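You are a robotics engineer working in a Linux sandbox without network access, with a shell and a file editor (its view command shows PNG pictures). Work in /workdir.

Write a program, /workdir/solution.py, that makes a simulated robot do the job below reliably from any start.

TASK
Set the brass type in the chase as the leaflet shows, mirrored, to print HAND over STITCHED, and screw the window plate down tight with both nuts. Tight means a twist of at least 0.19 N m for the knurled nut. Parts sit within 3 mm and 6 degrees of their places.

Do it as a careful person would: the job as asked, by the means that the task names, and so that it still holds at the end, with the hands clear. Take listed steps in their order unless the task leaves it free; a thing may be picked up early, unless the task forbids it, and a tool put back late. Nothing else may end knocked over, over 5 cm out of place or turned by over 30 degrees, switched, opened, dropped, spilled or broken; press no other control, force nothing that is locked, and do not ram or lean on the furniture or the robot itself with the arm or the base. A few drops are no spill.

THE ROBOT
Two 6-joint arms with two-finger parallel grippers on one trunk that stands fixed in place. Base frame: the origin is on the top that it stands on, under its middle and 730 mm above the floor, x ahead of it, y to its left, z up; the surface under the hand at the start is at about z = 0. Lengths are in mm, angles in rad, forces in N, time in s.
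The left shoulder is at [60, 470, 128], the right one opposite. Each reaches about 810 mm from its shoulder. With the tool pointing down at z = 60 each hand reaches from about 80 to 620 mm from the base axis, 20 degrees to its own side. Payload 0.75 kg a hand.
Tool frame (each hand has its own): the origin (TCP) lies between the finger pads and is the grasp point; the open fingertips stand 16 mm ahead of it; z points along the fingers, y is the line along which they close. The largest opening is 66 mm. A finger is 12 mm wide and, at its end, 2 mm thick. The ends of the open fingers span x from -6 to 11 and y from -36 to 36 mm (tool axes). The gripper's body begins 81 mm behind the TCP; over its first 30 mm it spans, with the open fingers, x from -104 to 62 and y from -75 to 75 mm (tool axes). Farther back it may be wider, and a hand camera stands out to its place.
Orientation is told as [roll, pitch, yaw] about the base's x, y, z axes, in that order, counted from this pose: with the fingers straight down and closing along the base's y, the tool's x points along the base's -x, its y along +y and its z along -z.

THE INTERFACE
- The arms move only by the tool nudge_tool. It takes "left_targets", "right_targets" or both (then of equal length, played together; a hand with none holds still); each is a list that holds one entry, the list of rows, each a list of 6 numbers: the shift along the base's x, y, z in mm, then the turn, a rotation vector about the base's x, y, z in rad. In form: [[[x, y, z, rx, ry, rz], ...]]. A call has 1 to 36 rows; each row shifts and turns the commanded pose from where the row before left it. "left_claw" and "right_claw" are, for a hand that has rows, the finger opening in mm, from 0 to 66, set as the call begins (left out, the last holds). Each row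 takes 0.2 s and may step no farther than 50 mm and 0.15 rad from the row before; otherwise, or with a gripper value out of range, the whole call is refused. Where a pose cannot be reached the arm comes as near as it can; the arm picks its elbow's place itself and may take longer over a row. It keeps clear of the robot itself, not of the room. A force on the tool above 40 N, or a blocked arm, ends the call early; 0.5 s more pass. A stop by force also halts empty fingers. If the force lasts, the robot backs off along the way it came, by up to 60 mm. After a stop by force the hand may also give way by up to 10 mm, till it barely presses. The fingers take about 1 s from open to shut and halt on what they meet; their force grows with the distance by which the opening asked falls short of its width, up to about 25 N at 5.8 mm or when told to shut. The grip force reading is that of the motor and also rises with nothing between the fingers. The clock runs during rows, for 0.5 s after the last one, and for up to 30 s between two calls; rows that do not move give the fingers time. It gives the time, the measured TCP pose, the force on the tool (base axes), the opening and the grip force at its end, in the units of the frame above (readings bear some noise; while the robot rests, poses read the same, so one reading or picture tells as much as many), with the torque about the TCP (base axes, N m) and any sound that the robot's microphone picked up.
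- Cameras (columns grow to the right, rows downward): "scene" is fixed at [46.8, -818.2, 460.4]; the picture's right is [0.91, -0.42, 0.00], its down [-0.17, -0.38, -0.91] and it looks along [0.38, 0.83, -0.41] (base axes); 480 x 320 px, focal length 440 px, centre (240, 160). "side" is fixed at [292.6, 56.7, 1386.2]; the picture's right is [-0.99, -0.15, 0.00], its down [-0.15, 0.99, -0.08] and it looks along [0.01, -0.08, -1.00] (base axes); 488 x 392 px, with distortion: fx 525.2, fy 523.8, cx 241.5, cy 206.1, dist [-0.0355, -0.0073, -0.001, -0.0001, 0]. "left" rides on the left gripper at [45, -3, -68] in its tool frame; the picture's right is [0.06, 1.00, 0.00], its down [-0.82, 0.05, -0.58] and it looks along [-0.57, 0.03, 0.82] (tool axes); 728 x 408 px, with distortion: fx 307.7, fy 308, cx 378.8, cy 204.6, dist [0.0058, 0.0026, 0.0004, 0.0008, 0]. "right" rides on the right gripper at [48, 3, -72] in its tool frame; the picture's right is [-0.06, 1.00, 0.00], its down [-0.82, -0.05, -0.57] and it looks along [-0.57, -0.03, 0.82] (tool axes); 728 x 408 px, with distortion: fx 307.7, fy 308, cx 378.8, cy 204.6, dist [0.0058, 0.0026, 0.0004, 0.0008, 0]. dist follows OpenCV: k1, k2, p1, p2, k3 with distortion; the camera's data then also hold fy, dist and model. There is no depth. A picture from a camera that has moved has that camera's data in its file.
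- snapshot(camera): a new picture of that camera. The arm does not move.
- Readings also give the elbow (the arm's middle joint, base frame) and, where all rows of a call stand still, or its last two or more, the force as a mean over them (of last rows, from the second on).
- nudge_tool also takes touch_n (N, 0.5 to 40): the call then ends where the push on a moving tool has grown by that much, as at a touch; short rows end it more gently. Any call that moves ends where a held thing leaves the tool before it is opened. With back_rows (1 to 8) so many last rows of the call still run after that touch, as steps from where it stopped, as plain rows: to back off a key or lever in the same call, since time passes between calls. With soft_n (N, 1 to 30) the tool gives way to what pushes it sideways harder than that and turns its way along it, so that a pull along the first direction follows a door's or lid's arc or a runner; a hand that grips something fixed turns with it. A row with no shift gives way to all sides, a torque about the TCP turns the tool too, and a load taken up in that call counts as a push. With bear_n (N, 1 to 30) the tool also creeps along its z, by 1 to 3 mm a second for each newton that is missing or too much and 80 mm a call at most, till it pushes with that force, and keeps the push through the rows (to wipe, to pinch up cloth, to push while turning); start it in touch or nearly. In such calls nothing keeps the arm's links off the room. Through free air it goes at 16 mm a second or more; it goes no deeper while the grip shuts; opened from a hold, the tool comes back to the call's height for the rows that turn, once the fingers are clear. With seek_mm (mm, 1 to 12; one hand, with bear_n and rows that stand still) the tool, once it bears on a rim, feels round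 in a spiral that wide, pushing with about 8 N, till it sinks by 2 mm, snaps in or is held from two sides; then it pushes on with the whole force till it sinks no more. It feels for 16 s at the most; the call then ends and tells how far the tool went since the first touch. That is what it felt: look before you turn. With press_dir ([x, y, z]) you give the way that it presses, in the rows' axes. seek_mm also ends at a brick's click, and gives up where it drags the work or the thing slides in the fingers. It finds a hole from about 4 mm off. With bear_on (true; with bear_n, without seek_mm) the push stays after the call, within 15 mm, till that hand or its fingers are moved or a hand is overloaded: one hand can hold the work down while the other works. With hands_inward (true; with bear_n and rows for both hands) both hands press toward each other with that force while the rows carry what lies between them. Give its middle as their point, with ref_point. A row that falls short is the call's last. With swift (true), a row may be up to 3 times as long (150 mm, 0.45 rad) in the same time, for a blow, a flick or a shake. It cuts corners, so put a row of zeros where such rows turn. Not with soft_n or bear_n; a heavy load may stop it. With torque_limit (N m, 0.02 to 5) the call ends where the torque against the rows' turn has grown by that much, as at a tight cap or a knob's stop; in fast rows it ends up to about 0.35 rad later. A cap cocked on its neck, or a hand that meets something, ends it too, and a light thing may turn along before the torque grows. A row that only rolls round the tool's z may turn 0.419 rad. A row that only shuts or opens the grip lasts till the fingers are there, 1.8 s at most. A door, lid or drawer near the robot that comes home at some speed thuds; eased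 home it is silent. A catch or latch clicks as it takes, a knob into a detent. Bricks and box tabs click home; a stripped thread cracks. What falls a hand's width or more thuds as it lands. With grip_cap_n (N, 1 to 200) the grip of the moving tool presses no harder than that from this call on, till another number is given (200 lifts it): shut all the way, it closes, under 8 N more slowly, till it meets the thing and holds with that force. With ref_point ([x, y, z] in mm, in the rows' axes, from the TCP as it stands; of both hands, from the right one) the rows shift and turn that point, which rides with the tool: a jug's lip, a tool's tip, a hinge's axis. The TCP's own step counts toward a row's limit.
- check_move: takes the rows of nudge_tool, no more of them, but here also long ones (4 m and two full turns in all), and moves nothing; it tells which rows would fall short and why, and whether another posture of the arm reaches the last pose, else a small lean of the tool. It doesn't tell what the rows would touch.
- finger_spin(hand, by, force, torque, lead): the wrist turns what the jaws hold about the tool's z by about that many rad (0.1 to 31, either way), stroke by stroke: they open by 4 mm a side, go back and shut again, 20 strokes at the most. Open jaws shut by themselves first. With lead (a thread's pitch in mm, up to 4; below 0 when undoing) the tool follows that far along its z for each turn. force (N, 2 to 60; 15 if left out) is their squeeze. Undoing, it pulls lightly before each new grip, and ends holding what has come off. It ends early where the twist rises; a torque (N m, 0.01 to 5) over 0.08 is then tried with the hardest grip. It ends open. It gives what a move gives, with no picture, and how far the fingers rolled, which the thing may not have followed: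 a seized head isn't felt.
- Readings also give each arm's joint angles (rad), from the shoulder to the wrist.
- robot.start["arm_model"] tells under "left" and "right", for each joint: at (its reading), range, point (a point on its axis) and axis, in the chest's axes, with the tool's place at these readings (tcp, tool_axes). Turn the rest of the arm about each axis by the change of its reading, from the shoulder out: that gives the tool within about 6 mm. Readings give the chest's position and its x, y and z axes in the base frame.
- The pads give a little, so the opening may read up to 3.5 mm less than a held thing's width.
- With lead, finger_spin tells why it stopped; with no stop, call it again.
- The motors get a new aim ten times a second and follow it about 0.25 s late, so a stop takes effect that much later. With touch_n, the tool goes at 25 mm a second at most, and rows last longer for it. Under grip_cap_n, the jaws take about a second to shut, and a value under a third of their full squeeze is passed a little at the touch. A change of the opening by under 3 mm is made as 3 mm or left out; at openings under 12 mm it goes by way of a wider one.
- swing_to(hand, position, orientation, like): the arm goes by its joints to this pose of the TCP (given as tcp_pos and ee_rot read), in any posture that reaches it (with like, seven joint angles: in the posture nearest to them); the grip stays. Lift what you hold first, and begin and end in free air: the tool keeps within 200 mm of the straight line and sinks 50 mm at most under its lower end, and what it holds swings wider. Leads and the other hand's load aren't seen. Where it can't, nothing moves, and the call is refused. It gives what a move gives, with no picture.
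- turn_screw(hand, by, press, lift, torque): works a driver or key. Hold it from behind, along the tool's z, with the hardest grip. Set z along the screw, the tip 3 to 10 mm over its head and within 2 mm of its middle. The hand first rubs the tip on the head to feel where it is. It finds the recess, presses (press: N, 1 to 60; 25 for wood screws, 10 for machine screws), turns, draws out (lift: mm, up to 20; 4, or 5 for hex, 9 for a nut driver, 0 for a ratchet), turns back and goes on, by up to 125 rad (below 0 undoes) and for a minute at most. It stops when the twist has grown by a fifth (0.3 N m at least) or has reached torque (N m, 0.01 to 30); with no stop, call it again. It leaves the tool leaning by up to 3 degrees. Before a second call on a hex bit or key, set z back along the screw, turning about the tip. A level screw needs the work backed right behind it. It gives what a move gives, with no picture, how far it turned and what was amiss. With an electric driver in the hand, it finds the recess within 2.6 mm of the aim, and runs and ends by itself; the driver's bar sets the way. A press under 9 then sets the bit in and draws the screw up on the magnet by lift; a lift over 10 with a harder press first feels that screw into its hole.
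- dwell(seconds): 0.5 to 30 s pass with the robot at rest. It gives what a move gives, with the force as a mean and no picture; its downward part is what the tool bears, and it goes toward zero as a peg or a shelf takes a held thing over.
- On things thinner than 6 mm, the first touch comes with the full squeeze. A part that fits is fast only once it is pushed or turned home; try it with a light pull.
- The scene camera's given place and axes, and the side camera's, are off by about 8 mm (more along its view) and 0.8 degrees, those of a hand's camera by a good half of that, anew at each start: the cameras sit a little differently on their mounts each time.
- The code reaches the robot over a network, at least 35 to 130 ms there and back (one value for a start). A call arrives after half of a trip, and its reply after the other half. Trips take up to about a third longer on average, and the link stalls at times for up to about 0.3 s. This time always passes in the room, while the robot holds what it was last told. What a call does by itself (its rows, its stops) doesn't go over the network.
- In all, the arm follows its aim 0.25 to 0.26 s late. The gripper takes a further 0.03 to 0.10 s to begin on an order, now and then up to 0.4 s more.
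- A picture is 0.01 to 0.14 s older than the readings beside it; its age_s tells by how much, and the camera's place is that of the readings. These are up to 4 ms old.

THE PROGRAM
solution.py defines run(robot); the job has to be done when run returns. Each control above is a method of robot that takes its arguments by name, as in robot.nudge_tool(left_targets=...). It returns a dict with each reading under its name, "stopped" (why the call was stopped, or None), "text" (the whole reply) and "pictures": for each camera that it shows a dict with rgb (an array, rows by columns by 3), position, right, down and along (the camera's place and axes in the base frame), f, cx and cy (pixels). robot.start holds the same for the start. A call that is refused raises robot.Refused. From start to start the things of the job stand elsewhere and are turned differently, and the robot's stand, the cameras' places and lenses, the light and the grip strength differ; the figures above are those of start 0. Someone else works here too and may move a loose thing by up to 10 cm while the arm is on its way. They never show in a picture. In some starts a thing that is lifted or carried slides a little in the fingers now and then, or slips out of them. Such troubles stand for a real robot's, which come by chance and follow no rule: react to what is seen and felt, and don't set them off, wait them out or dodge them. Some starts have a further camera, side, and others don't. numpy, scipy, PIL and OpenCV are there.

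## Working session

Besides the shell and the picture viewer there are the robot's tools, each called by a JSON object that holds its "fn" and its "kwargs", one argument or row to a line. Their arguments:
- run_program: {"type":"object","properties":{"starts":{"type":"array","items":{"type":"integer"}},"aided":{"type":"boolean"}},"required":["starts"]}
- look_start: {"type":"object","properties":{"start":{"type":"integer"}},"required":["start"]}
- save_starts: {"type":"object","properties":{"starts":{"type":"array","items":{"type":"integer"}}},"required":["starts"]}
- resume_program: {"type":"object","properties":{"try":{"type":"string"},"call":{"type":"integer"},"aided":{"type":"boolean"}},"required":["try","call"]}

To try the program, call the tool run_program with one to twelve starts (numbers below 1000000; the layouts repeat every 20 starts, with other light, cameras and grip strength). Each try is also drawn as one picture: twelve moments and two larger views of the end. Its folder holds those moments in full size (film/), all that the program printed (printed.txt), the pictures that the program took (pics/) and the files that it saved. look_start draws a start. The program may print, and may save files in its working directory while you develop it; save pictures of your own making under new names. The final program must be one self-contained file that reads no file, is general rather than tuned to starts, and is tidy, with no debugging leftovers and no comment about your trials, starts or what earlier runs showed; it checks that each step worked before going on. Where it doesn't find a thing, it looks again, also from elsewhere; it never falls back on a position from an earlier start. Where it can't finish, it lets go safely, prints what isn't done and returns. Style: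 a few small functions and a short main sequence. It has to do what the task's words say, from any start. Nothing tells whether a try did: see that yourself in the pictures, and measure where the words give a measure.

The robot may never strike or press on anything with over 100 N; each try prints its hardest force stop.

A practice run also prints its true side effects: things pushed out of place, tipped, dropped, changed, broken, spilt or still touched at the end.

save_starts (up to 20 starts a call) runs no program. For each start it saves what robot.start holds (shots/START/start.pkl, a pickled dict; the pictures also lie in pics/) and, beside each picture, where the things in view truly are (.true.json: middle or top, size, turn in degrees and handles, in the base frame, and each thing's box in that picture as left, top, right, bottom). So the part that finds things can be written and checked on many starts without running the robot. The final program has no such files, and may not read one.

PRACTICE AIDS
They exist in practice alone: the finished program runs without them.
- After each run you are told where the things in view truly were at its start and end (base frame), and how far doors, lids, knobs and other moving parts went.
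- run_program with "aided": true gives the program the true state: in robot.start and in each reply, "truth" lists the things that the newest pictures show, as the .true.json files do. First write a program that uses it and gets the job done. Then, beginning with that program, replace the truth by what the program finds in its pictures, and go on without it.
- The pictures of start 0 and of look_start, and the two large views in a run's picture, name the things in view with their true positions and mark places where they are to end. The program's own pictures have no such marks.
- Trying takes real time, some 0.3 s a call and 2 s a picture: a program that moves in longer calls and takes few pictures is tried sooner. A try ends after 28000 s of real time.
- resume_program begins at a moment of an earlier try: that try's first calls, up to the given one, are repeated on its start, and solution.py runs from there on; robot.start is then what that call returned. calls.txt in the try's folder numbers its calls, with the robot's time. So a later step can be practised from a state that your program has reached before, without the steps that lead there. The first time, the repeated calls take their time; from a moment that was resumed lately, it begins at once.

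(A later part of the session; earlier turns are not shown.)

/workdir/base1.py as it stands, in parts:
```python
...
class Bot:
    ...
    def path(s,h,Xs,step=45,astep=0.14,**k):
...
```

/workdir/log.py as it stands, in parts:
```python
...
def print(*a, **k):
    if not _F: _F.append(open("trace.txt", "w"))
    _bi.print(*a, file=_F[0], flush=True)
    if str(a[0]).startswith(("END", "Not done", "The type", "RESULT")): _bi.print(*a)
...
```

```bash
cd /workdir; cat src/g_bench.py src/i_move.py src/j_set.py; ls runs/051_start76/pics | wc -l; ls runs/051_start76/pics | head; head -20 runs/051_start76/calls.txt | cut -c1-200
```

```text
# ---------------------------------------------------------------- the bench

MAT = 15.0
SPOTS = grid(np.arange(120, 521, 20), np.arange(-400, 401, 20), [MAT])
DISC = np.array([point for point in grid(np.arange(-36, 37, 9), np.arange(-36, 37, 9), [0]) if norm(point) < 38])


class Bench:
    """The two arms, and what is known of the things before them."""

    def __init__(self, robot):
        self.arms = [Arm(robot, hand) for hand in HANDS]
        self.arm, self.chase, self.taken, self.count, self.surveys = None, None, None, 0, 0
        self.things, self.failed, self.troubles, self.seat_in_doubt = [], [], 0, False
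        self.on_stud, self.strokes, self.twists = False, 0, []
        self.free, self.green = np.zeros(len(SPOTS), bool), np.zeros(len(SPOTS), bool)

    def use(self, arm):
        if self.arm not in (None, arm):
            self.arm.go(shift(z=max(0, 160 - self.arm.pose[2, 3])) @ self.arm.pose)
            self.arm.park()
        self.arm = arm

    def viewpoints(self):
        """Arms and poses from which the whole table shows; they differ from one survey to the next."""
        back, aside, height = [(0, 0, 220), (40, 40, 170), (15, -25, 190)][self.surveys % 3]
        self.surveys += 1
        rows = [(130, 0.3), (170 + back, 0), (255 + back, 0), (340 + back, 0), (400, -0.15)]
        return [(arm, shift(x, arm.side * y, height) @ turn(Y * pitch)) for arm in self.arms
                for y, order in ((320 + aside, 1), (135 + aside, -1)) for x, pitch in rows[::order]]

    def pictures(self, viewpoints):
        for arm, pose in viewpoints:
            self.use(arm)
            arm.travel(pose, None if arm.held else 66)
            yield arm.look()

    def survey(self):
        """Look at everything afresh."""
        views = list(self.pictures(self.viewpoints()))
        if self.chase is None:
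            chase, share = find_flat(views, CHASES[0])
            if share < 0.55:
                raise Trouble("the chase was not found")
            self.chase = chase
        self.things = []
        for view in views:
            self.note_room(view)
        for view in views:
            self.note_things(view)
        plate, share = find_flat(views, SHAPES[PLATE])
        self.things += [Thing(PLATE, plate, share)] * bool(share > 0.5)

    def note_room(self, view):
        """Note where the mat is, and where it is bare."""
        seen = view.mat(SPOTS[:, None] + DISC)
        near = norm(SPOTS - view.eye) < 2 * (view.eye[2] - MAT)
        covered, bare = (seen < 0).sum(1) > 1, (seen > 0).mean(1) > 0.8
        self.free = np.where(near & (covered | bare), ~covered, self.free)
        self.green |= near & (view.mat(SPOTS) > 0) & ((seen > 0).mean(1) > 0.3)

    def far_edge(self, y=0, width=150):
        return SPOTS[self.green & (abs(SPOTS[:, 1] - y) < width), 0].max(initial=0)

    def behind_mat(self, point):
        """Whether the point lies beyond the mat's far edge, where the leaflet stands."""
        return point[0] > self.far_edge(np.clip(point[1], -150, 150), 50) + 45 + 0.2 * max(0, abs(point[1]) - 150)

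    def note_things(self, view, around=None):
        """Add the loose things in the picture to those known. Around the given point they replace the old ones."""
        chase, margin = self.chase, 45
        if view.shows(view.project(apply(chase, grid([-100, -50, 0, 50, 100], [-30, 30], [0])))).any():
            pose, share, count = locate(view, CHASES[self.count], chase, 33)
            if share > 0.55 and count > 100:
                chase, margin = pose, 0

        def loose(point):
            mounted = [seat[:3, 3] for name, seat in zip(PARTS[:self.count], SEATS) if name != PLATE]
            return not self.behind_mat(point) and all(norm((apply(inv(chase), point) - place)[:2]) > 10 + margin
                                                      for place in mounted)

        def wanted(point):
            return loose(point) and (around is None or norm(point[:2] - around[:2]) < 120)

        blocks = find_blocks(view, wanted) if self.count < len(TYPE) else []
        seen = [thing for thing in blocks + find_nuts(view, wanted) if loose(middle_of(thing))]
        seen = seen if around is None else list(map(above_table, seen))
        unmatched = [thing for thing in self.things if thing.name != PLATE]
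        for thing in sorted(seen, key=lambda new: min([apart(new, old) for old in unmatched], default=0)):
            old = min(unmatched, key=lambda old: apart(thing, old), default=None)
            if old is not None and apart(thing, old) < 45:
                unmatched = [other for other in unmatched if other is not old]
                if around is None and worth(old) > worth(thing):
                    continue
                self.forget(old)
            self.things.append(thing)
        if around is not None:
            self.forget(*[old for old in unmatched if self.in_plain_sight(old, view)
                          and norm(middle_of(old)[:2] - around[:2]) < 100])
            if norm(chase[:2, 3] - self.chase[:2, 3]) > 20 or any(map(self.covers, [around, *map(middle_of, seen)])):
                self.chase = chase
        return seen

    def note_plate(self, view, point):
        """Bring the plate's pose up to date, if it lies close to the point."""
        for plate in [thing for thing in self.things if thing.name == PLATE]:
            if (abs(apply(inv(plate.pose), point)[:2]) < (160, 80)).all():
                pose, share, count = locate(view, SHAPES[PLATE], plate.pose, 33)
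                if share > 0.55 and count > 100:
                    self.forget(plate)
                    self.things.append(plate._replace(pose=pose))

    @staticmethod
    def in_plain_sight(thing, view):
        return view.shows(view.project(middle_of(thing) + DISC * 0.7)).all()

    def forget(self, *things):
        self.things = [thing for thing in self.things if not any(thing is other for other in things)]

    def views_near(self, point):
        """Pictures from all viewpoints, beginning with those nearest to the point."""
        return self.pictures(sorted(self.viewpoints(), key=lambda viewpoint: (
            viewpoint[0].side * point[1] < 0, norm(viewpoint[1][:2, 3] - point[:2]))))

    def find_chase(self):
        holder = self.arm
        for view in self.views_near(self.chase[:3, 3]):
            pose, share = find_flat([view], CHASES[self.count])
            if share > 0.6 and view.shows(view.project(apply(pose, grid([-110, 0, 110], [-30, 30], [0])))).mean() > 0.6:
                self.chase = pose
                break
        self.use(holder)

    def search_for(self, names, near):
        """Look around, beginning where the thing was last known, till one with any of these names shows."""
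        if PLATE in names:
            self.survey()
            if all(thing.name != PLATE for thing in self.things):  # from afar it does not stand out from the chase
                self.things.append(Thing(PLATE, self.chase @ shift(z=-15)))
            return
        for view in self.views_near(near):
            self.note_room(view)
            self.note_things(view)
            if any(thing.name in names and thing.quality > 0.77 for thing in self.things):
                return

    def covers(self, point, margin=0):
        return bool((abs(apply(inv(self.chase), point)[:2]) - margin < (114, 36)).all())

    def under(self, thing):
        """The chase as a body in a picture, if the thing lies on it."""
        return [(CHASES[self.count], self.chase)] * self.covers(middle_of(thing))

    def at_seat(self, thing):
        return norm(thing.pose[:2, 3] - (self.chase @ SEATS[self.count])[:2, 3]) < 12

    def in_the_way(self, thing):
        """Whether it surely is a loose block on the chase."""
        return thing.name not in (NUT, PLATE) and thing.quality > 0.8 and self.covers(middle_of(thing))

    def obstacles(self, thing):
        """Boxes that the hand keeps clear of when it goes for the thing: the pose and half the size of each."""
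        posts = [(0, 0, 43, 38), (0, 0, 22, 110)]  # the robot's mast and the bases of its arms: place, radius, height
        posts += [(*arm.points[1, :2], *size) for arm in self.arms for size in ((100, 13), (62, 160))]
        boxes = [(upright(x, y, 0, k * PI / 4), (r, 0.41 * r, height)) for x, y, r, height in posts for k in range(4)]
        leaflet = upright(self.far_edge() + 33, 0, 0, -PI / 2) @ turn(X * 1.06) @ shift(0, 150, -40)
        boxes += [(leaflet, (225, 160, 40)), (self.chase @ shift(z=-8), (118, 38, 8))]
        boxes += [(self.chase @ seat @ shift(z=12), (7.5, 7, 12)) for seat in SEATS[:min(self.count, len(TYPE))]]
        boxes += [(self.chase @ shift(x, 0, 6), (3, 3, 7)) for x in (-STUD, STUD)]
        for other in self.things:
            if other.name == PLATE != thing.name or norm(middle_of(other)[:2] - middle_of(thing)[:2]) > 10:
                size = {NUT: (13, 13, 4.5), PLATE: (113, 29, 10)}.get(other.name, (7.2, 9, 12))
                boxes.append((frame(other.pose[:3, :3], middle_of(other) - 8 * Z * (other.name == PLATE)), size))
        return boxes


def above_table(thing):
    """The thing drawn nearer along the line of sight, if it seems to lie deeper than the table's top."""
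    ray = thing.view.eye - middle_of(thing)
    return thing._replace(pose=shift(*ray / ray[2] * max(0, -3 - corners(thing)[:, 2].min())) @ thing.pose)


def apart(a, b):
    """How unlikely it is that two sightings are of the same thing."""
    return norm(middle_of(a)[:2] - middle_of(b)[:2]) + 29 * (a.name != b.name)


def worth(thing):
    """How far a sighting is to be trusted."""
    return thing.quality - (norm(middle_of(thing) - thing.view.eye) / 2000 if thing.view else 0.3)


# ---------------------------------------------------------------- taking and putting down

SHUT = {PLATE: 51}  # no farther, or fingers that lose the plate would sweep over the type


def empty(arm, name):
    return arm.opening < SHUT.get(name, 2) + 4


def refit(view, thing, reach, others=(), least=0.5):
    """The thing as it shows in a new picture, if it is within reach of where it was."""
    shape, free = SHAPES[thing.name], 0.001 if thing.name == NUT else 0.1
    if thing.name == PLATE:
        tries = [(shape, thing.pose, reach), (FACE_OF_PLATE, thing.pose, reach)]
        if not thing.quality:  # it has fallen: on the mat, the chase or the type, level or leaning
            tries += [(FACE_OF_PLATE, shift(z=z) @ thing.pose @ turn(X * tilt), 60) for z in (8, 30) for tilt in (0, 0.5, -0.5)]
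        pose, share, count = max((locate(view, *way, others) for way in tries), key=lambda result: result[1] * result[2])
    else:
        others = () if thing.name == NUT else others
        guess = search(view, shape, thing.pose, (reach, reach, min(reach / 2, 9)), 1.5, others=others)[0]
        pose, share, count = fit(view, shape, guess, [8, 8, 8, .04, .04, free], others, axes=guess[:3, :3])
    return Thing(thing.name, pose, share, view) if share >= least - 0.1 * (thing.name == NUT) and count >= 30 else None


def sight(bench, hint, grip):
    """Look at a known thing from just above; what really lies there, if anything."""
    bench.use(grip.arm)
    bench.failed.append(grip.thing.pose @ grip.hold)
    grip.arm.travel(lookout(grip), max(grip.opening, 50))
    view, place = grip.arm.look(), middle_of(hint)
    bench.note_room(view)
    seen = [thing for thing in bench.note_things(view, place) if norm(middle_of(thing)[:2] - place[:2]) < 60]
    bench.forget(hint)
    bench.note_plate(view, place)
    like = [thing for thing in seen if could_be(thing, hint.name) or hint.name == UNREAD != NUT != thing.name]
    stood = on_rim(hint) and hint.view is None and not any(map(stands, like))  # put there, so it only seems to lean
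    if hint.name == PLATE or bench.at_seat(hint) and (hint.name == NUT or all(apart(thing, hint) > 12 for thing in like)):
        faint = refit(view, hint, {PLATE: 36, NUT: 18}.get(hint.name, 9), bench.under(hint))
    elif stood or all(norm(middle_of(thing)[:2] - place[:2]) > 30 for thing in seen) and (hint.name == NUT or not stands(hint)):
        faint = refit(view, hint, 24, least=0.5 if stood else 0.6)
    else:
        faint = None
    thing = above_table(faint) if faint else min(like, key=lambda thing: apart(thing, hint), default=None)
    if thing:
        bench.failed.pop()
        bench.forget(*[other for other in like if apart(other, thing) < 12])
        if thing.name == NUT and thing.pose[:3, 2] @ hint.pose[:3, 2] < (0 if on_rim(thing) else -0.8):
            thing = turned_over(thing)  # its faces look alike
        thing = thing._replace(view=None, quality=1) if stood else thing
        bench.things.append(thing)
    return thing


def could_be(thing, name):
    """Whether it is the part of that name, or a block whose face does not show."""
    return thing.name == name or name in [*TYPE, UNREAD] and thing.name in (BLANK, UNREAD) and (
        thing.name == UNREAD or not stands(thing))


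def close_in(bench, thing, name):
    """Look at a known thing from where it is best taken; the grip for it, if it is to be taken."""
    for looks in range(6):
        grip = choose_grip(bench, thing, 0.3 * looks ** 2)
        if grip and looks and poised(bench, grip):
            return grip
        if grip and grip.arm is not bench.arm:
            bench.use(grip.arm)
            grip = grip if reachable(grip) else choose_grip(bench, thing)
        if not grip and looks < 2:  # it may prove to be within reach when seen from nearby
            nearer = shift(*30 * unit(np.r_[(350, 0) - middle_of(thing)[:2], 0]))
            grip = choose_grip(bench, thing._replace(pose=nearer @ thing.pose, view=None))
        thing = sight(bench, thing, grip) if grip else bench.forget(thing)
        if not (thing and (could_be(thing, name) or bench.in_the_way(thing))):
            return None


def urgency(bench, thing, name):
    """What is at the next seat, in the way or lost comes first, then what is surest and nearest."""
    first = 2 * bench.at_seat(thing) + bench.in_the_way(thing) + 1.5 * (not thing.quality)
    distance = norm(middle_of(thing) - (bench.chase @ SEATS[bench.count])[:3, 3])
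    return first + worth(thing) + 0.1 * stands(thing) + 0.2 * (thing.name == name) - distance / 2000


def find(bench, name):
    """Bring a hand over what is in the way or could be the named part, searching if none is known; the grip for it."""
    searches, last = 0, (bench.chase @ SEATS[bench.count])[:3, 3]
    for _ in range(20):
        hints = [thing for thing in bench.things if could_be(thing, name) or bench.in_the_way(thing)]
        hint = max(hints, default=None, key=lambda thing: urgency(bench, thing, name))
        if hint:
            last, grip = middle_of(hint), close_in(bench, hint, name)
            if grip:
                return grip
        elif searches < 3:
            searches += 1
            bench.search_for([name, UNREAD][:1 + (name in TYPE)], last)
    raise Unfinished(f"the {title(name)} was not found within reach")


def pick(bench, grip):
    """Close in on the thing by sight, take it and lift it."""
    arm, thing = grip.arm, grip.thing
    bench.failed.append(thing.pose @ grip.hold)
    up, reach = 18 if corners(thing)[:, 2].min() > 8 else 25, 9
    for tries_left in range(5, -1, -1):
        goal = thing.pose @ grip.hold @ shift(z=up)
        arm.go(goal, pace=20 if reach > 5 else 9, opening=grip.opening)
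        arm.settle(goal, 2 if up else 1.2, 2)
        seen = refit(arm.look(), thing._replace(pose=thing.pose @ grip.skew), reach, bench.under(thing))
        if not seen:
            raise Trouble(f"the {title(thing.name)} is not where it was")
        thing = seen._replace(pose=seen.pose @ inv(grip.skew))
        off = abs((inv(thing.pose @ grip.hold) @ arm.pose)[:3, 3])
        off[2] -= 3 * (thing.name == PLATE and (arm.pressed() or not tries_left))  # it may have no room under it
        if (off < ((3.5, 4, 5) if arm.pressed() else (1.4, 2.5, 1.8) if tries_left else (3.5, 4, 3.5))).all():
            break
        if not tries_left or up and arm.pressed():
            raise Trouble(f"the hand does not get to the {title(thing.name)}")
        up, reach = 14 if arm.pressed() else 0 if off[1] < 3 and off[0] < 5 else min(up, 14), 4.5
    if arm.pressed():  # fingers that bear on the table cannot shut
        arm.relax(lowering=0.1)
    arm.relax(opening=SHUT.get(thing.name, 0))
    if empty(arm, thing.name):
        raise Trouble("the fingers shut on nothing")
    bench.forget(*[other for other in bench.things if other.view is grip.thing.view
                   and norm(middle_of(other) - middle_of(grip.thing)) < 5])
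    centring = shift(y=-(inv(thing.pose @ grip.hold) @ arm.pose)[1, 3])
    arm.held = grip._replace(thing=thing, hold=inv(thing.pose) @ arm.pose @ centring)
    bench.taken, bench.troubles = thing, 0
    arm.go(shift(z=15) @ arm.pose, shift(z=HOVER) @ arm.pose, pace=20)
    bench.note_room(watch_held(arm))
    bench.failed.pop()


def watch_held(arm, others=()):
    """A new picture, with the hold brought up to date from it, and the held thing masked."""
    view, thing = arm.look(), arm.held.thing
    if empty(arm, thing.name):
        raise Trouble(f"the {title(thing.name)} is not in the fingers")
    shape, known, axes = HELD[thing.name], view.hand @ inv(arm.held.hold), view.hand[:3, :3]
    turns = {NUT: (.008, .002, .0002), PLATE: (.016, .012, .004)}.get(thing.name, (.004, .012, .004))
    spread = np.array([.5, .2, .5, *turns])
    pose, share, count = fit(view, shape, known, spread, others, (3, 2, 2), axes)
    pad, best = view.hand @ inv(PAD), 1.3 * share * count
    for lean in (0, 0.2, -0.2, 0.45, -0.45)[:1 if thing.name in (BLANK, NUT) else 5]:
        if share > 0.65:
            break
        guess = search(view, shape, pad @ turn(Y * lean) @ inv(pad) @ known, (6, 6, 6), 1.5, others=others)[0]
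        result = fit(view, shape, guess, 5 * spread, others, (4, 3, 2, 2), axes)
        aside = abs(between(known, result[0])[:3] @ axes[:, 1])
        if result[1] > 0.5 and result[1] * result[2] > best and aside < 2.5:
            (pose, share, count), best = result, result[1] * result[2]
    arm.held = arm.held._replace(thing=thing._replace(pose=pose, quality=share), hold=inv(pose) @ view.hand)
    if thing.name != PLATE:
        view.hide(view.silhouette(arm.held.thing))
    return view


def lower(arm, goal):
    """Go down to about the goal in short steps, till the held thing rests on something."""
    arm.go(goal @ shift(z=14), shift(z=14) @ goal, pace=20)
    for z in range(9, -20, -5):
        before = arm.pose[2, 3]
        arm.push(shift(z=z) @ goal, pace=3)
        if before - arm.pose[2, 3] < 2 and arm.pose[2, 3] - goal[2, 3] - z > 4:
            break


def let_go(arm, opening):
    arm.relax(lowering=0.8)
    arm.grip(opening, grip_cap_n=FULL)
    arm.held = None
    arm.go(arm.pose @ shift(z=18), arm.pose @ shift(z=HOVER - 10), pace=14)


def put_aside(bench):
    """Put the held thing on a bare part of the mat, upright if it can be, or else back where it was taken from."""
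    arm = bench.arm
    for _ in range(5):
        _, hand, rested = resting_place(bench, arm.held)
        if hand is None:
            hand, rested = bench.taken.pose @ arm.held.hold, bench.taken
        if norm(between(arm.pose, hand @ shift(z=HOVER)) * [1, 1, 1, 100, 100, 100]) < 35:
            break
        arm.travel(hand @ shift(z=HOVER))
        bench.note_room(watch_held(arm))
    lower(arm, hand)
    let_go(arm, max(arm.held.opening, arm.opening + 10))
    bench.things.append(rested._replace(quality=1))


def regain(bench):
    """After trouble: lift the hand clear, make its aim known again, and note where a lost thing should be."""
    arm = bench.arm
    bench.troubles += 1
    below = arm.pose[:3, 3] * (1, 1, 0) + Z * MAT
    if arm.held and empty(arm, arm.held.thing.name):
        bench.things.append(Thing(arm.held.thing.name, upright(*below, heading(arm.pose @ inv(arm.held.hold)))))
        arm.held, bench.seat_in_doubt = None, bench.covers(below, 25)
    opening = None if arm.held else max(arm.opening + 10, 23)
    arm.send([arm.aim] * 4 + [shift(z=max(20, TRAVEL - arm.pose[2, 3])) @ arm.aim], opening, grip_cap_n=FULL)
    arm.regain_aim()
    if arm.joints[4] < 0.1 or bench.troubles > 3 and not arm.held:  # the wrist has flipped over, or the arm is stuck
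        arm.park()


# ---------------------------------------------------------------- setting the parts

def watch_chase(bench, reach, others=()):
    """Bring the chase's pose and the hold up to date from one picture."""
    arm, shape = bench.arm, CHASES[bench.count]
    view = watch_held(arm, [(shape, bench.chase)] * (reach < 12)) if arm.held else arm.look()
    others = [(HELD[arm.held.thing.name], arm.held.thing.pose)] if arm.held else others
    for wider in (reach, max(reach, 12), 33)[:1 + 2 * (reach < 33)]:
        pose, share, count = locate(view, shape, bench.chase, wider, others)
        agrees = wider == 33 and norm(pose[:3, 3] - bench.chase[:3, 3]) < 5
        if share > (0.42 if agrees else 0.5) and count > 60:
            bench.chase = pose
            return view
    raise ChaseLost("the chase is not where it was")


def offset(bench, seat, pose):
    """How far a pose is from the seat: along and about the seat's axes."""
    return between(np.eye(4), inv(bench.chase @ seat) @ pose)


def over(bench, seat, x, y, z, tilt=0.0, dip=0.0, yaw=0.0):
    """The hand's pose with the held part this far from its seat, its far edge tilted down and its left end dipped."""
    return bench.chase @ seat @ upright(x, y, z, yaw) @ turn([-tilt, -dip, 0]) @ bench.arm.held.hold


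def approach(bench, seat, place):
    bench.arm.travel(over(bench, seat, *place))
    watch_chase(bench, 33)


def hover(bench, seat, place, within):
    """Bring the held part to a place just over its seat, by sight."""
    arm, blocked = bench.arm, 0
    for reach in (8, 2, 2, 2, 2):
        arm.go(over(bench, seat, *place), pace=12)
        arm.settle(over(bench, seat, *place), min(within), 2)
        blocked += offset(bench, seat, arm.pose @ inv(arm.held.hold))[2] > place[2] + 7
        if blocked == 2:
            raise Trouble("something lies in the way")
        watch_chase(bench, reach)
        if (abs(offset(bench, seat, arm.held.thing.pose)[:3] - place[:3]) < within).all():
            break


def set_block(bench, seat):
    """Lower the block with one edge of its foot first, sweep it into the corner of the slot, then stand it straight."""
    arm, name = bench.arm, PARTS[bench.count]
    approach(bench, seat, (-9, -3, 46, 0.12))
    arm.go(over(bench, seat, -9, -3, 34, 0.12), over(bench, seat, -8, -3, 18, 0.12), pace=12)
    for firm in (0, 1.5, 3):
        hover(bench, seat, (-5.5, -3, 10.5, 0.12), (2.5, 2, 4.5))
        if not fit_to_set(name, arm.held.hold, 2.5):
            break
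        arm.go(over(bench, seat, -5, -3, 3, 0.12), pace=4)
        steps = [(2 + firm, -3, 2.5, 0.12), (1 + firm, -3, 0, 0.12), (1 + firm, 3 + firm, -1, 0.12), (1 + firm, 0.5, -1.5)]
        for farther in (3, 4.5, 0):
            for step in steps:
                arm.push(over(bench, seat, *step), pace=3)
            watch_chase(bench, 2)
            off = offset(bench, seat, arm.held.thing.pose)
            if off[0] > -1.3 or off[2] > 2.6:
                break
            steps = [(farther + firm, 0, -0.5)]
        if (abs(off) < (2.5, 1.5, 2.6, .06, .1, .08)).all():
            let_go(arm, 23)
            return True
        arm.go(shift(z=12) @ arm.pose, pace=6)
    return False
848
000_left.json
000_left.png
000_right.json
000_right.png
000_scene.json
000_scene.png
000_side.json
000_side.png
002_left.json
002_left.png
1 2.0 s swing_to
2 2.1 s snapshot
3 4.2 s swing_to
4 4.2 s snapshot
5 5.8 s nudge_tool
6 5.9 s snapshot
7 7.3 s nudge_tool
8 7.4 s snapshot
9 8.8 s nudge_tool
10 8.9 s snapshot
11 10.1 s nudge_tool
12 10.2 s snapshot
13 11.4 s nudge_tool
14 11.5 s snapshot
15 13.3 s nudge_tool
16 13.3 s snapshot
17 14.6 s nudge_tool
18 14.6 s snapshot
19 15.8 s nudge_tool
20 15.9 s snapshot
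```

View /workdir/runs/051_start76/film.png

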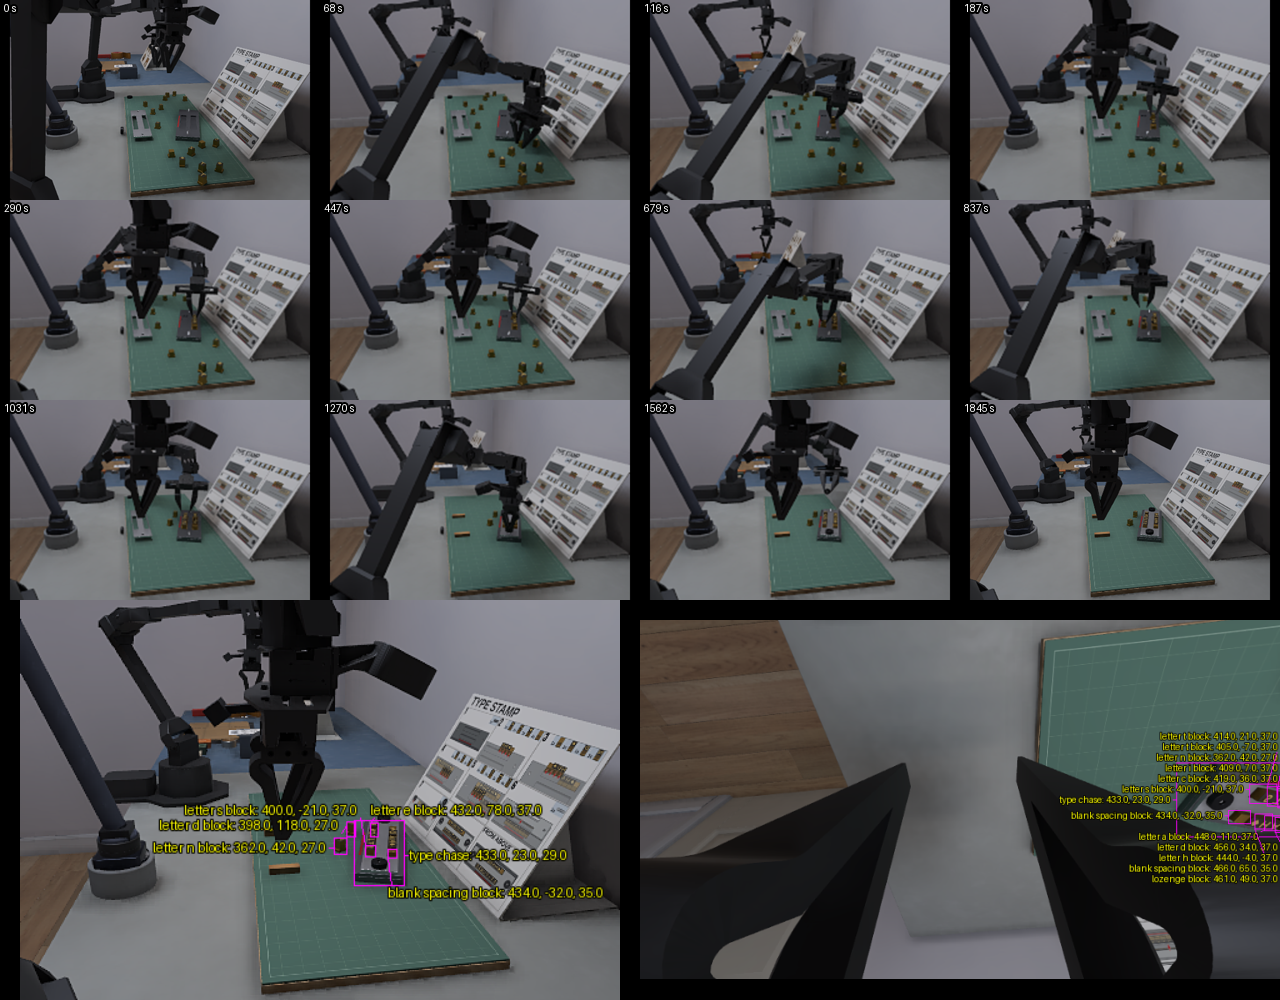

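```bash
cd /workdir && cat > cs.py <<'E'
import sys, glob, os, re, cv2, numpy as np
run, t0, t1 = sys.argv[1], float(sys.argv[2]), float(sys.argv[3])
step = int(sys.argv[4]) if len(sys.argv) > 4 else 1
out = sys.argv[5] if len(sys.argv) > 5 else "a"
T = {int(l.split()[0]): float(l.split()[1]) for l in open(f"runs/{run}/calls.txt") if l[0].isdigit()}
fs = sorted((int(os.path.basename(f).split("_")[0]), f) for f in glob.glob(f"runs/{run}/pics/*.png"))
fs = [(n, f) for n, f in fs if n and t0 <= T.get(n, -1) <= t1][::step]
tiles = []
for n, f in fs[:48]:
    im = cv2.imread(f)[0:300, 190:570]
    im = cv2.resize(np.clip(im * (110 / max(np.median(im), 30)), 0, 255).astype(np.uint8), None, fx=.66, fy=.66, interpolation=cv2.INTER_AREA)
    cv2.putText(im, f"{n} {T[n]:.0f}s {f.split('_')[-1][0]}", (2, 14), 0, .5, (0, 255, 255), 1); tiles.append(im)
while len(tiles) % 8: tiles.append(tiles[0] * 0)
cv2.imwrite(f"view/{out}.png", np.vstack([np.hstack(tiles[i:i + 8]) for i in range(0, len(tiles), 8)]))
print(len(fs))
E
./py cs.py 051_start76 200 380 1 a; ./py cs.py 051_start76 900 1100 1 b; ./py cs.py 051_start84 250 490 1 c; cat src/c_parts.py | cut -c1-160 | sed -n 1,128p | grep -v '^    "' 
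```

```text
46
57
62


# ---------------------------------------------------------------- the parts

# Outlines of the mirrored faces in about tenths of a millimetre: x y x y ..., holes after a bar.
GLYPHS = {
         "30 -12 33 7 30 22 18 28 0 22 -18 7 -30 -12 -33 -31 -30 -51 -21",
         "30 -33 5 -33 -15 -27 -26 -15 -30 0 -26 15 -15 27 5 33 30 33",
         "-13 31 -2 33 7 31 10 24 5 16 -25 -3 -33 -24 -28 -41 -15 -50 0 -53 15 -51",
}
GLYPHS = {name: [np.array(ring.split(), float).reshape(-1, 2) / 9.8 for ring in text.split("|") if ring]
          for name, text in GLYPHS.items()}
BLANK, UNREAD, NUT, PLATE = "_", "?", "nut", "plate"
HALF_WAY_ROUND = [*"HIN*", BLANK, UNREAD, PLATE]
TYPE = "_*HAND*_" + "STITCHED"  # the far row, then the near one, each from right to left
STUD, FACE = 100.0, 23.1
PARTS = [*TYPE, PLATE, NUT, NUT]
SEATS = [shift(52.9 - 15 * k, y, -5) for y in (18, -18) for k in range(8)]  # each part's pose in the chase
SEATS += [shift(z=2.7), shift(STUD, 0, 10.7), shift(-STUD, 0, 10.7)]
FOOT, BODY = box(-7.35, 7.35, -9.8, 9.8), box(-7.35, 7.35, -6.95, 6.95)


def body_top(name):
    return 18.5 if name == BLANK else 20.9


def block_shape(name, stretch=1.0):
    top = {BLANK: BRASS, UNREAD: GROUND}.get(name, INK)
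    shape = Shape([(FOOT * (stretch, 1), 0, 5.2, BRASS, BRASS), (BODY * (stretch, 1), 5.2, body_top(name), top, BRASS)], 1.2)
    for ring in GLYPHS.get(name, []):
        shape.mark(outline(ring, FACE, 1.2), LIGHT)
    return shape


def chase_shape(count):
    walls = [box(-117.6, -60.9, -38, 38), box(60.9, 117.6, -38, 38), box(-60.9, 60.9, -38, -28.6),
             box(-60.9, 60.9, -7.2, 7.2), box(-60.9, 60.9, 28.6, 38)]
    prisms = [(wall, -5, 0, STEEL, PIT) for wall in walls] + [(box(-117.6, 117.6, -38, 38), -15, -5, PIT, PIT)]
    shape = Shape(prisms, 2.0, 0.6 * (count > len(TYPE))).mark(outline(box(-50, 50, -36.5, -32.2), 0.1, 2.0), RED)
    shape.edges = shape.edges[shape.edges[:, 2] == 0]
    for name, seat in zip(PARTS[:count], SEATS):
        shape.add(MOUNTED[name], seat[:3, 3])
    if count == len(TYPE):  # only what shows both with the plate and without it
        shape.edges = shape.edges[(abs(shape.edges[:, :2]) > (117, 37)).any(1)]
    shape.marks = shape.marks[abs(shape.marks[:, 0]) < 70]
    return shape


def plate_shape(sides):
    bars = [box(-113, -60.6, -28.8, 28.8), box(60.6, 113, -28.8, 28.8), box(-60.6, 60.6, -28.8, -25.5),
            box(-60.6, 60.6, -10.4, 10.4), box(-60.6, 60.6, 25.5, 28.8)]
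    shape = Shape([(bar, 0, 3, ALLOY, sides) for bar in bars], 2.0)
    for x in (-STUD, STUD):
        shape.mark(outline(circle(3.65, x)[::-1], 3, 1.0), LIGHT)
    return shape


def plate_face():
    face = Shape([], 2.0, 0.4).mark(outline(box(-113, 113, -28.8, 28.8), 3, 2.0), LIGHT)
    for hole in (box(-60.6, 60.6, -25.5, -10.4), box(-60.6, 60.6, 10.4, 25.5), circle(3.65, -STUD), circle(3.65, STUD)):
        face.mark(outline(hole[::-1], 3, 2.0), LIGHT)
    return face


def nut_shape(top, sides):
    shape = Shape([(circle(12.65, corners=32), -4.4, 4.4, top, sides)], 1.2, 0.4)
    return shape.mark(outline(circle(3.5)[::-1], 4.4, 1), LIGHT).mark(outline(circle(3.5), -4.4, 1), LIGHT, -1)


def finger_shape(opening):
    shape = Shape([], 1.0)
    for side in (-1, 1):
        outer, tip, heel, inner = finger_corners(opening, side)
        for a, b in ((outer, tip), (tip, heel), (heel, inner)):
            shape.mark(along(b, a, 1.5) if side > 0 else along(a, b, 1.5), LIGHT)
    return shape


def finger_corners(opening, side):
    return np.array([[-12.2, 9.9, 2.8], [-8.9, 0.1, -16], [1.3, -0.1, -15.45], [12.4, 3.0, 14.5]]) * [1, side, 1] \
        + Y * side * opening / 2


# Polished sides mirror what is around them, so the parts look different when loose and when mounted.
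SHAPES = {**{name: block_shape(name) for name in [*GLYPHS, UNREAD]}, NUT: nut_shape(BLACK, BLACK), PLATE: plate_shape(GROUND)}
MOUNTED = {**{name: block_shape(name, 1.021) for name in GLYPHS}, NUT: nut_shape(BLACK, STEEL), PLATE: plate_shape(STEEL)}
HELD = {**SHAPES, NUT: nut_shape(JET, BLACK)}
FACE_OF_S = Shape([], 1.0).mark(outline(GLYPHS["S"][0], FACE, 0.5), LIGHT)
FACE_OF_PLATE = plate_face()
CHASES = [chase_shape(count) for count in range(len(PARTS) + 1)]


def corners(thing):
    return apply(thing.pose, SHAPES[thing.name].edges[:, :3])


def middle_of(thing):
    return apply(thing.pose, Z * {NUT: 0, PLATE: 1.5}.get(thing.name, 10))


def stands(thing):
    return thing.pose[2, 2] > 0.92


def on_rim(thing):
    return thing.name == NUT and abs(thing.pose[2, 2]) < 0.3


def turned_over(thing):
    return thing._replace(pose=thing.pose @ turn(X * PI))
```

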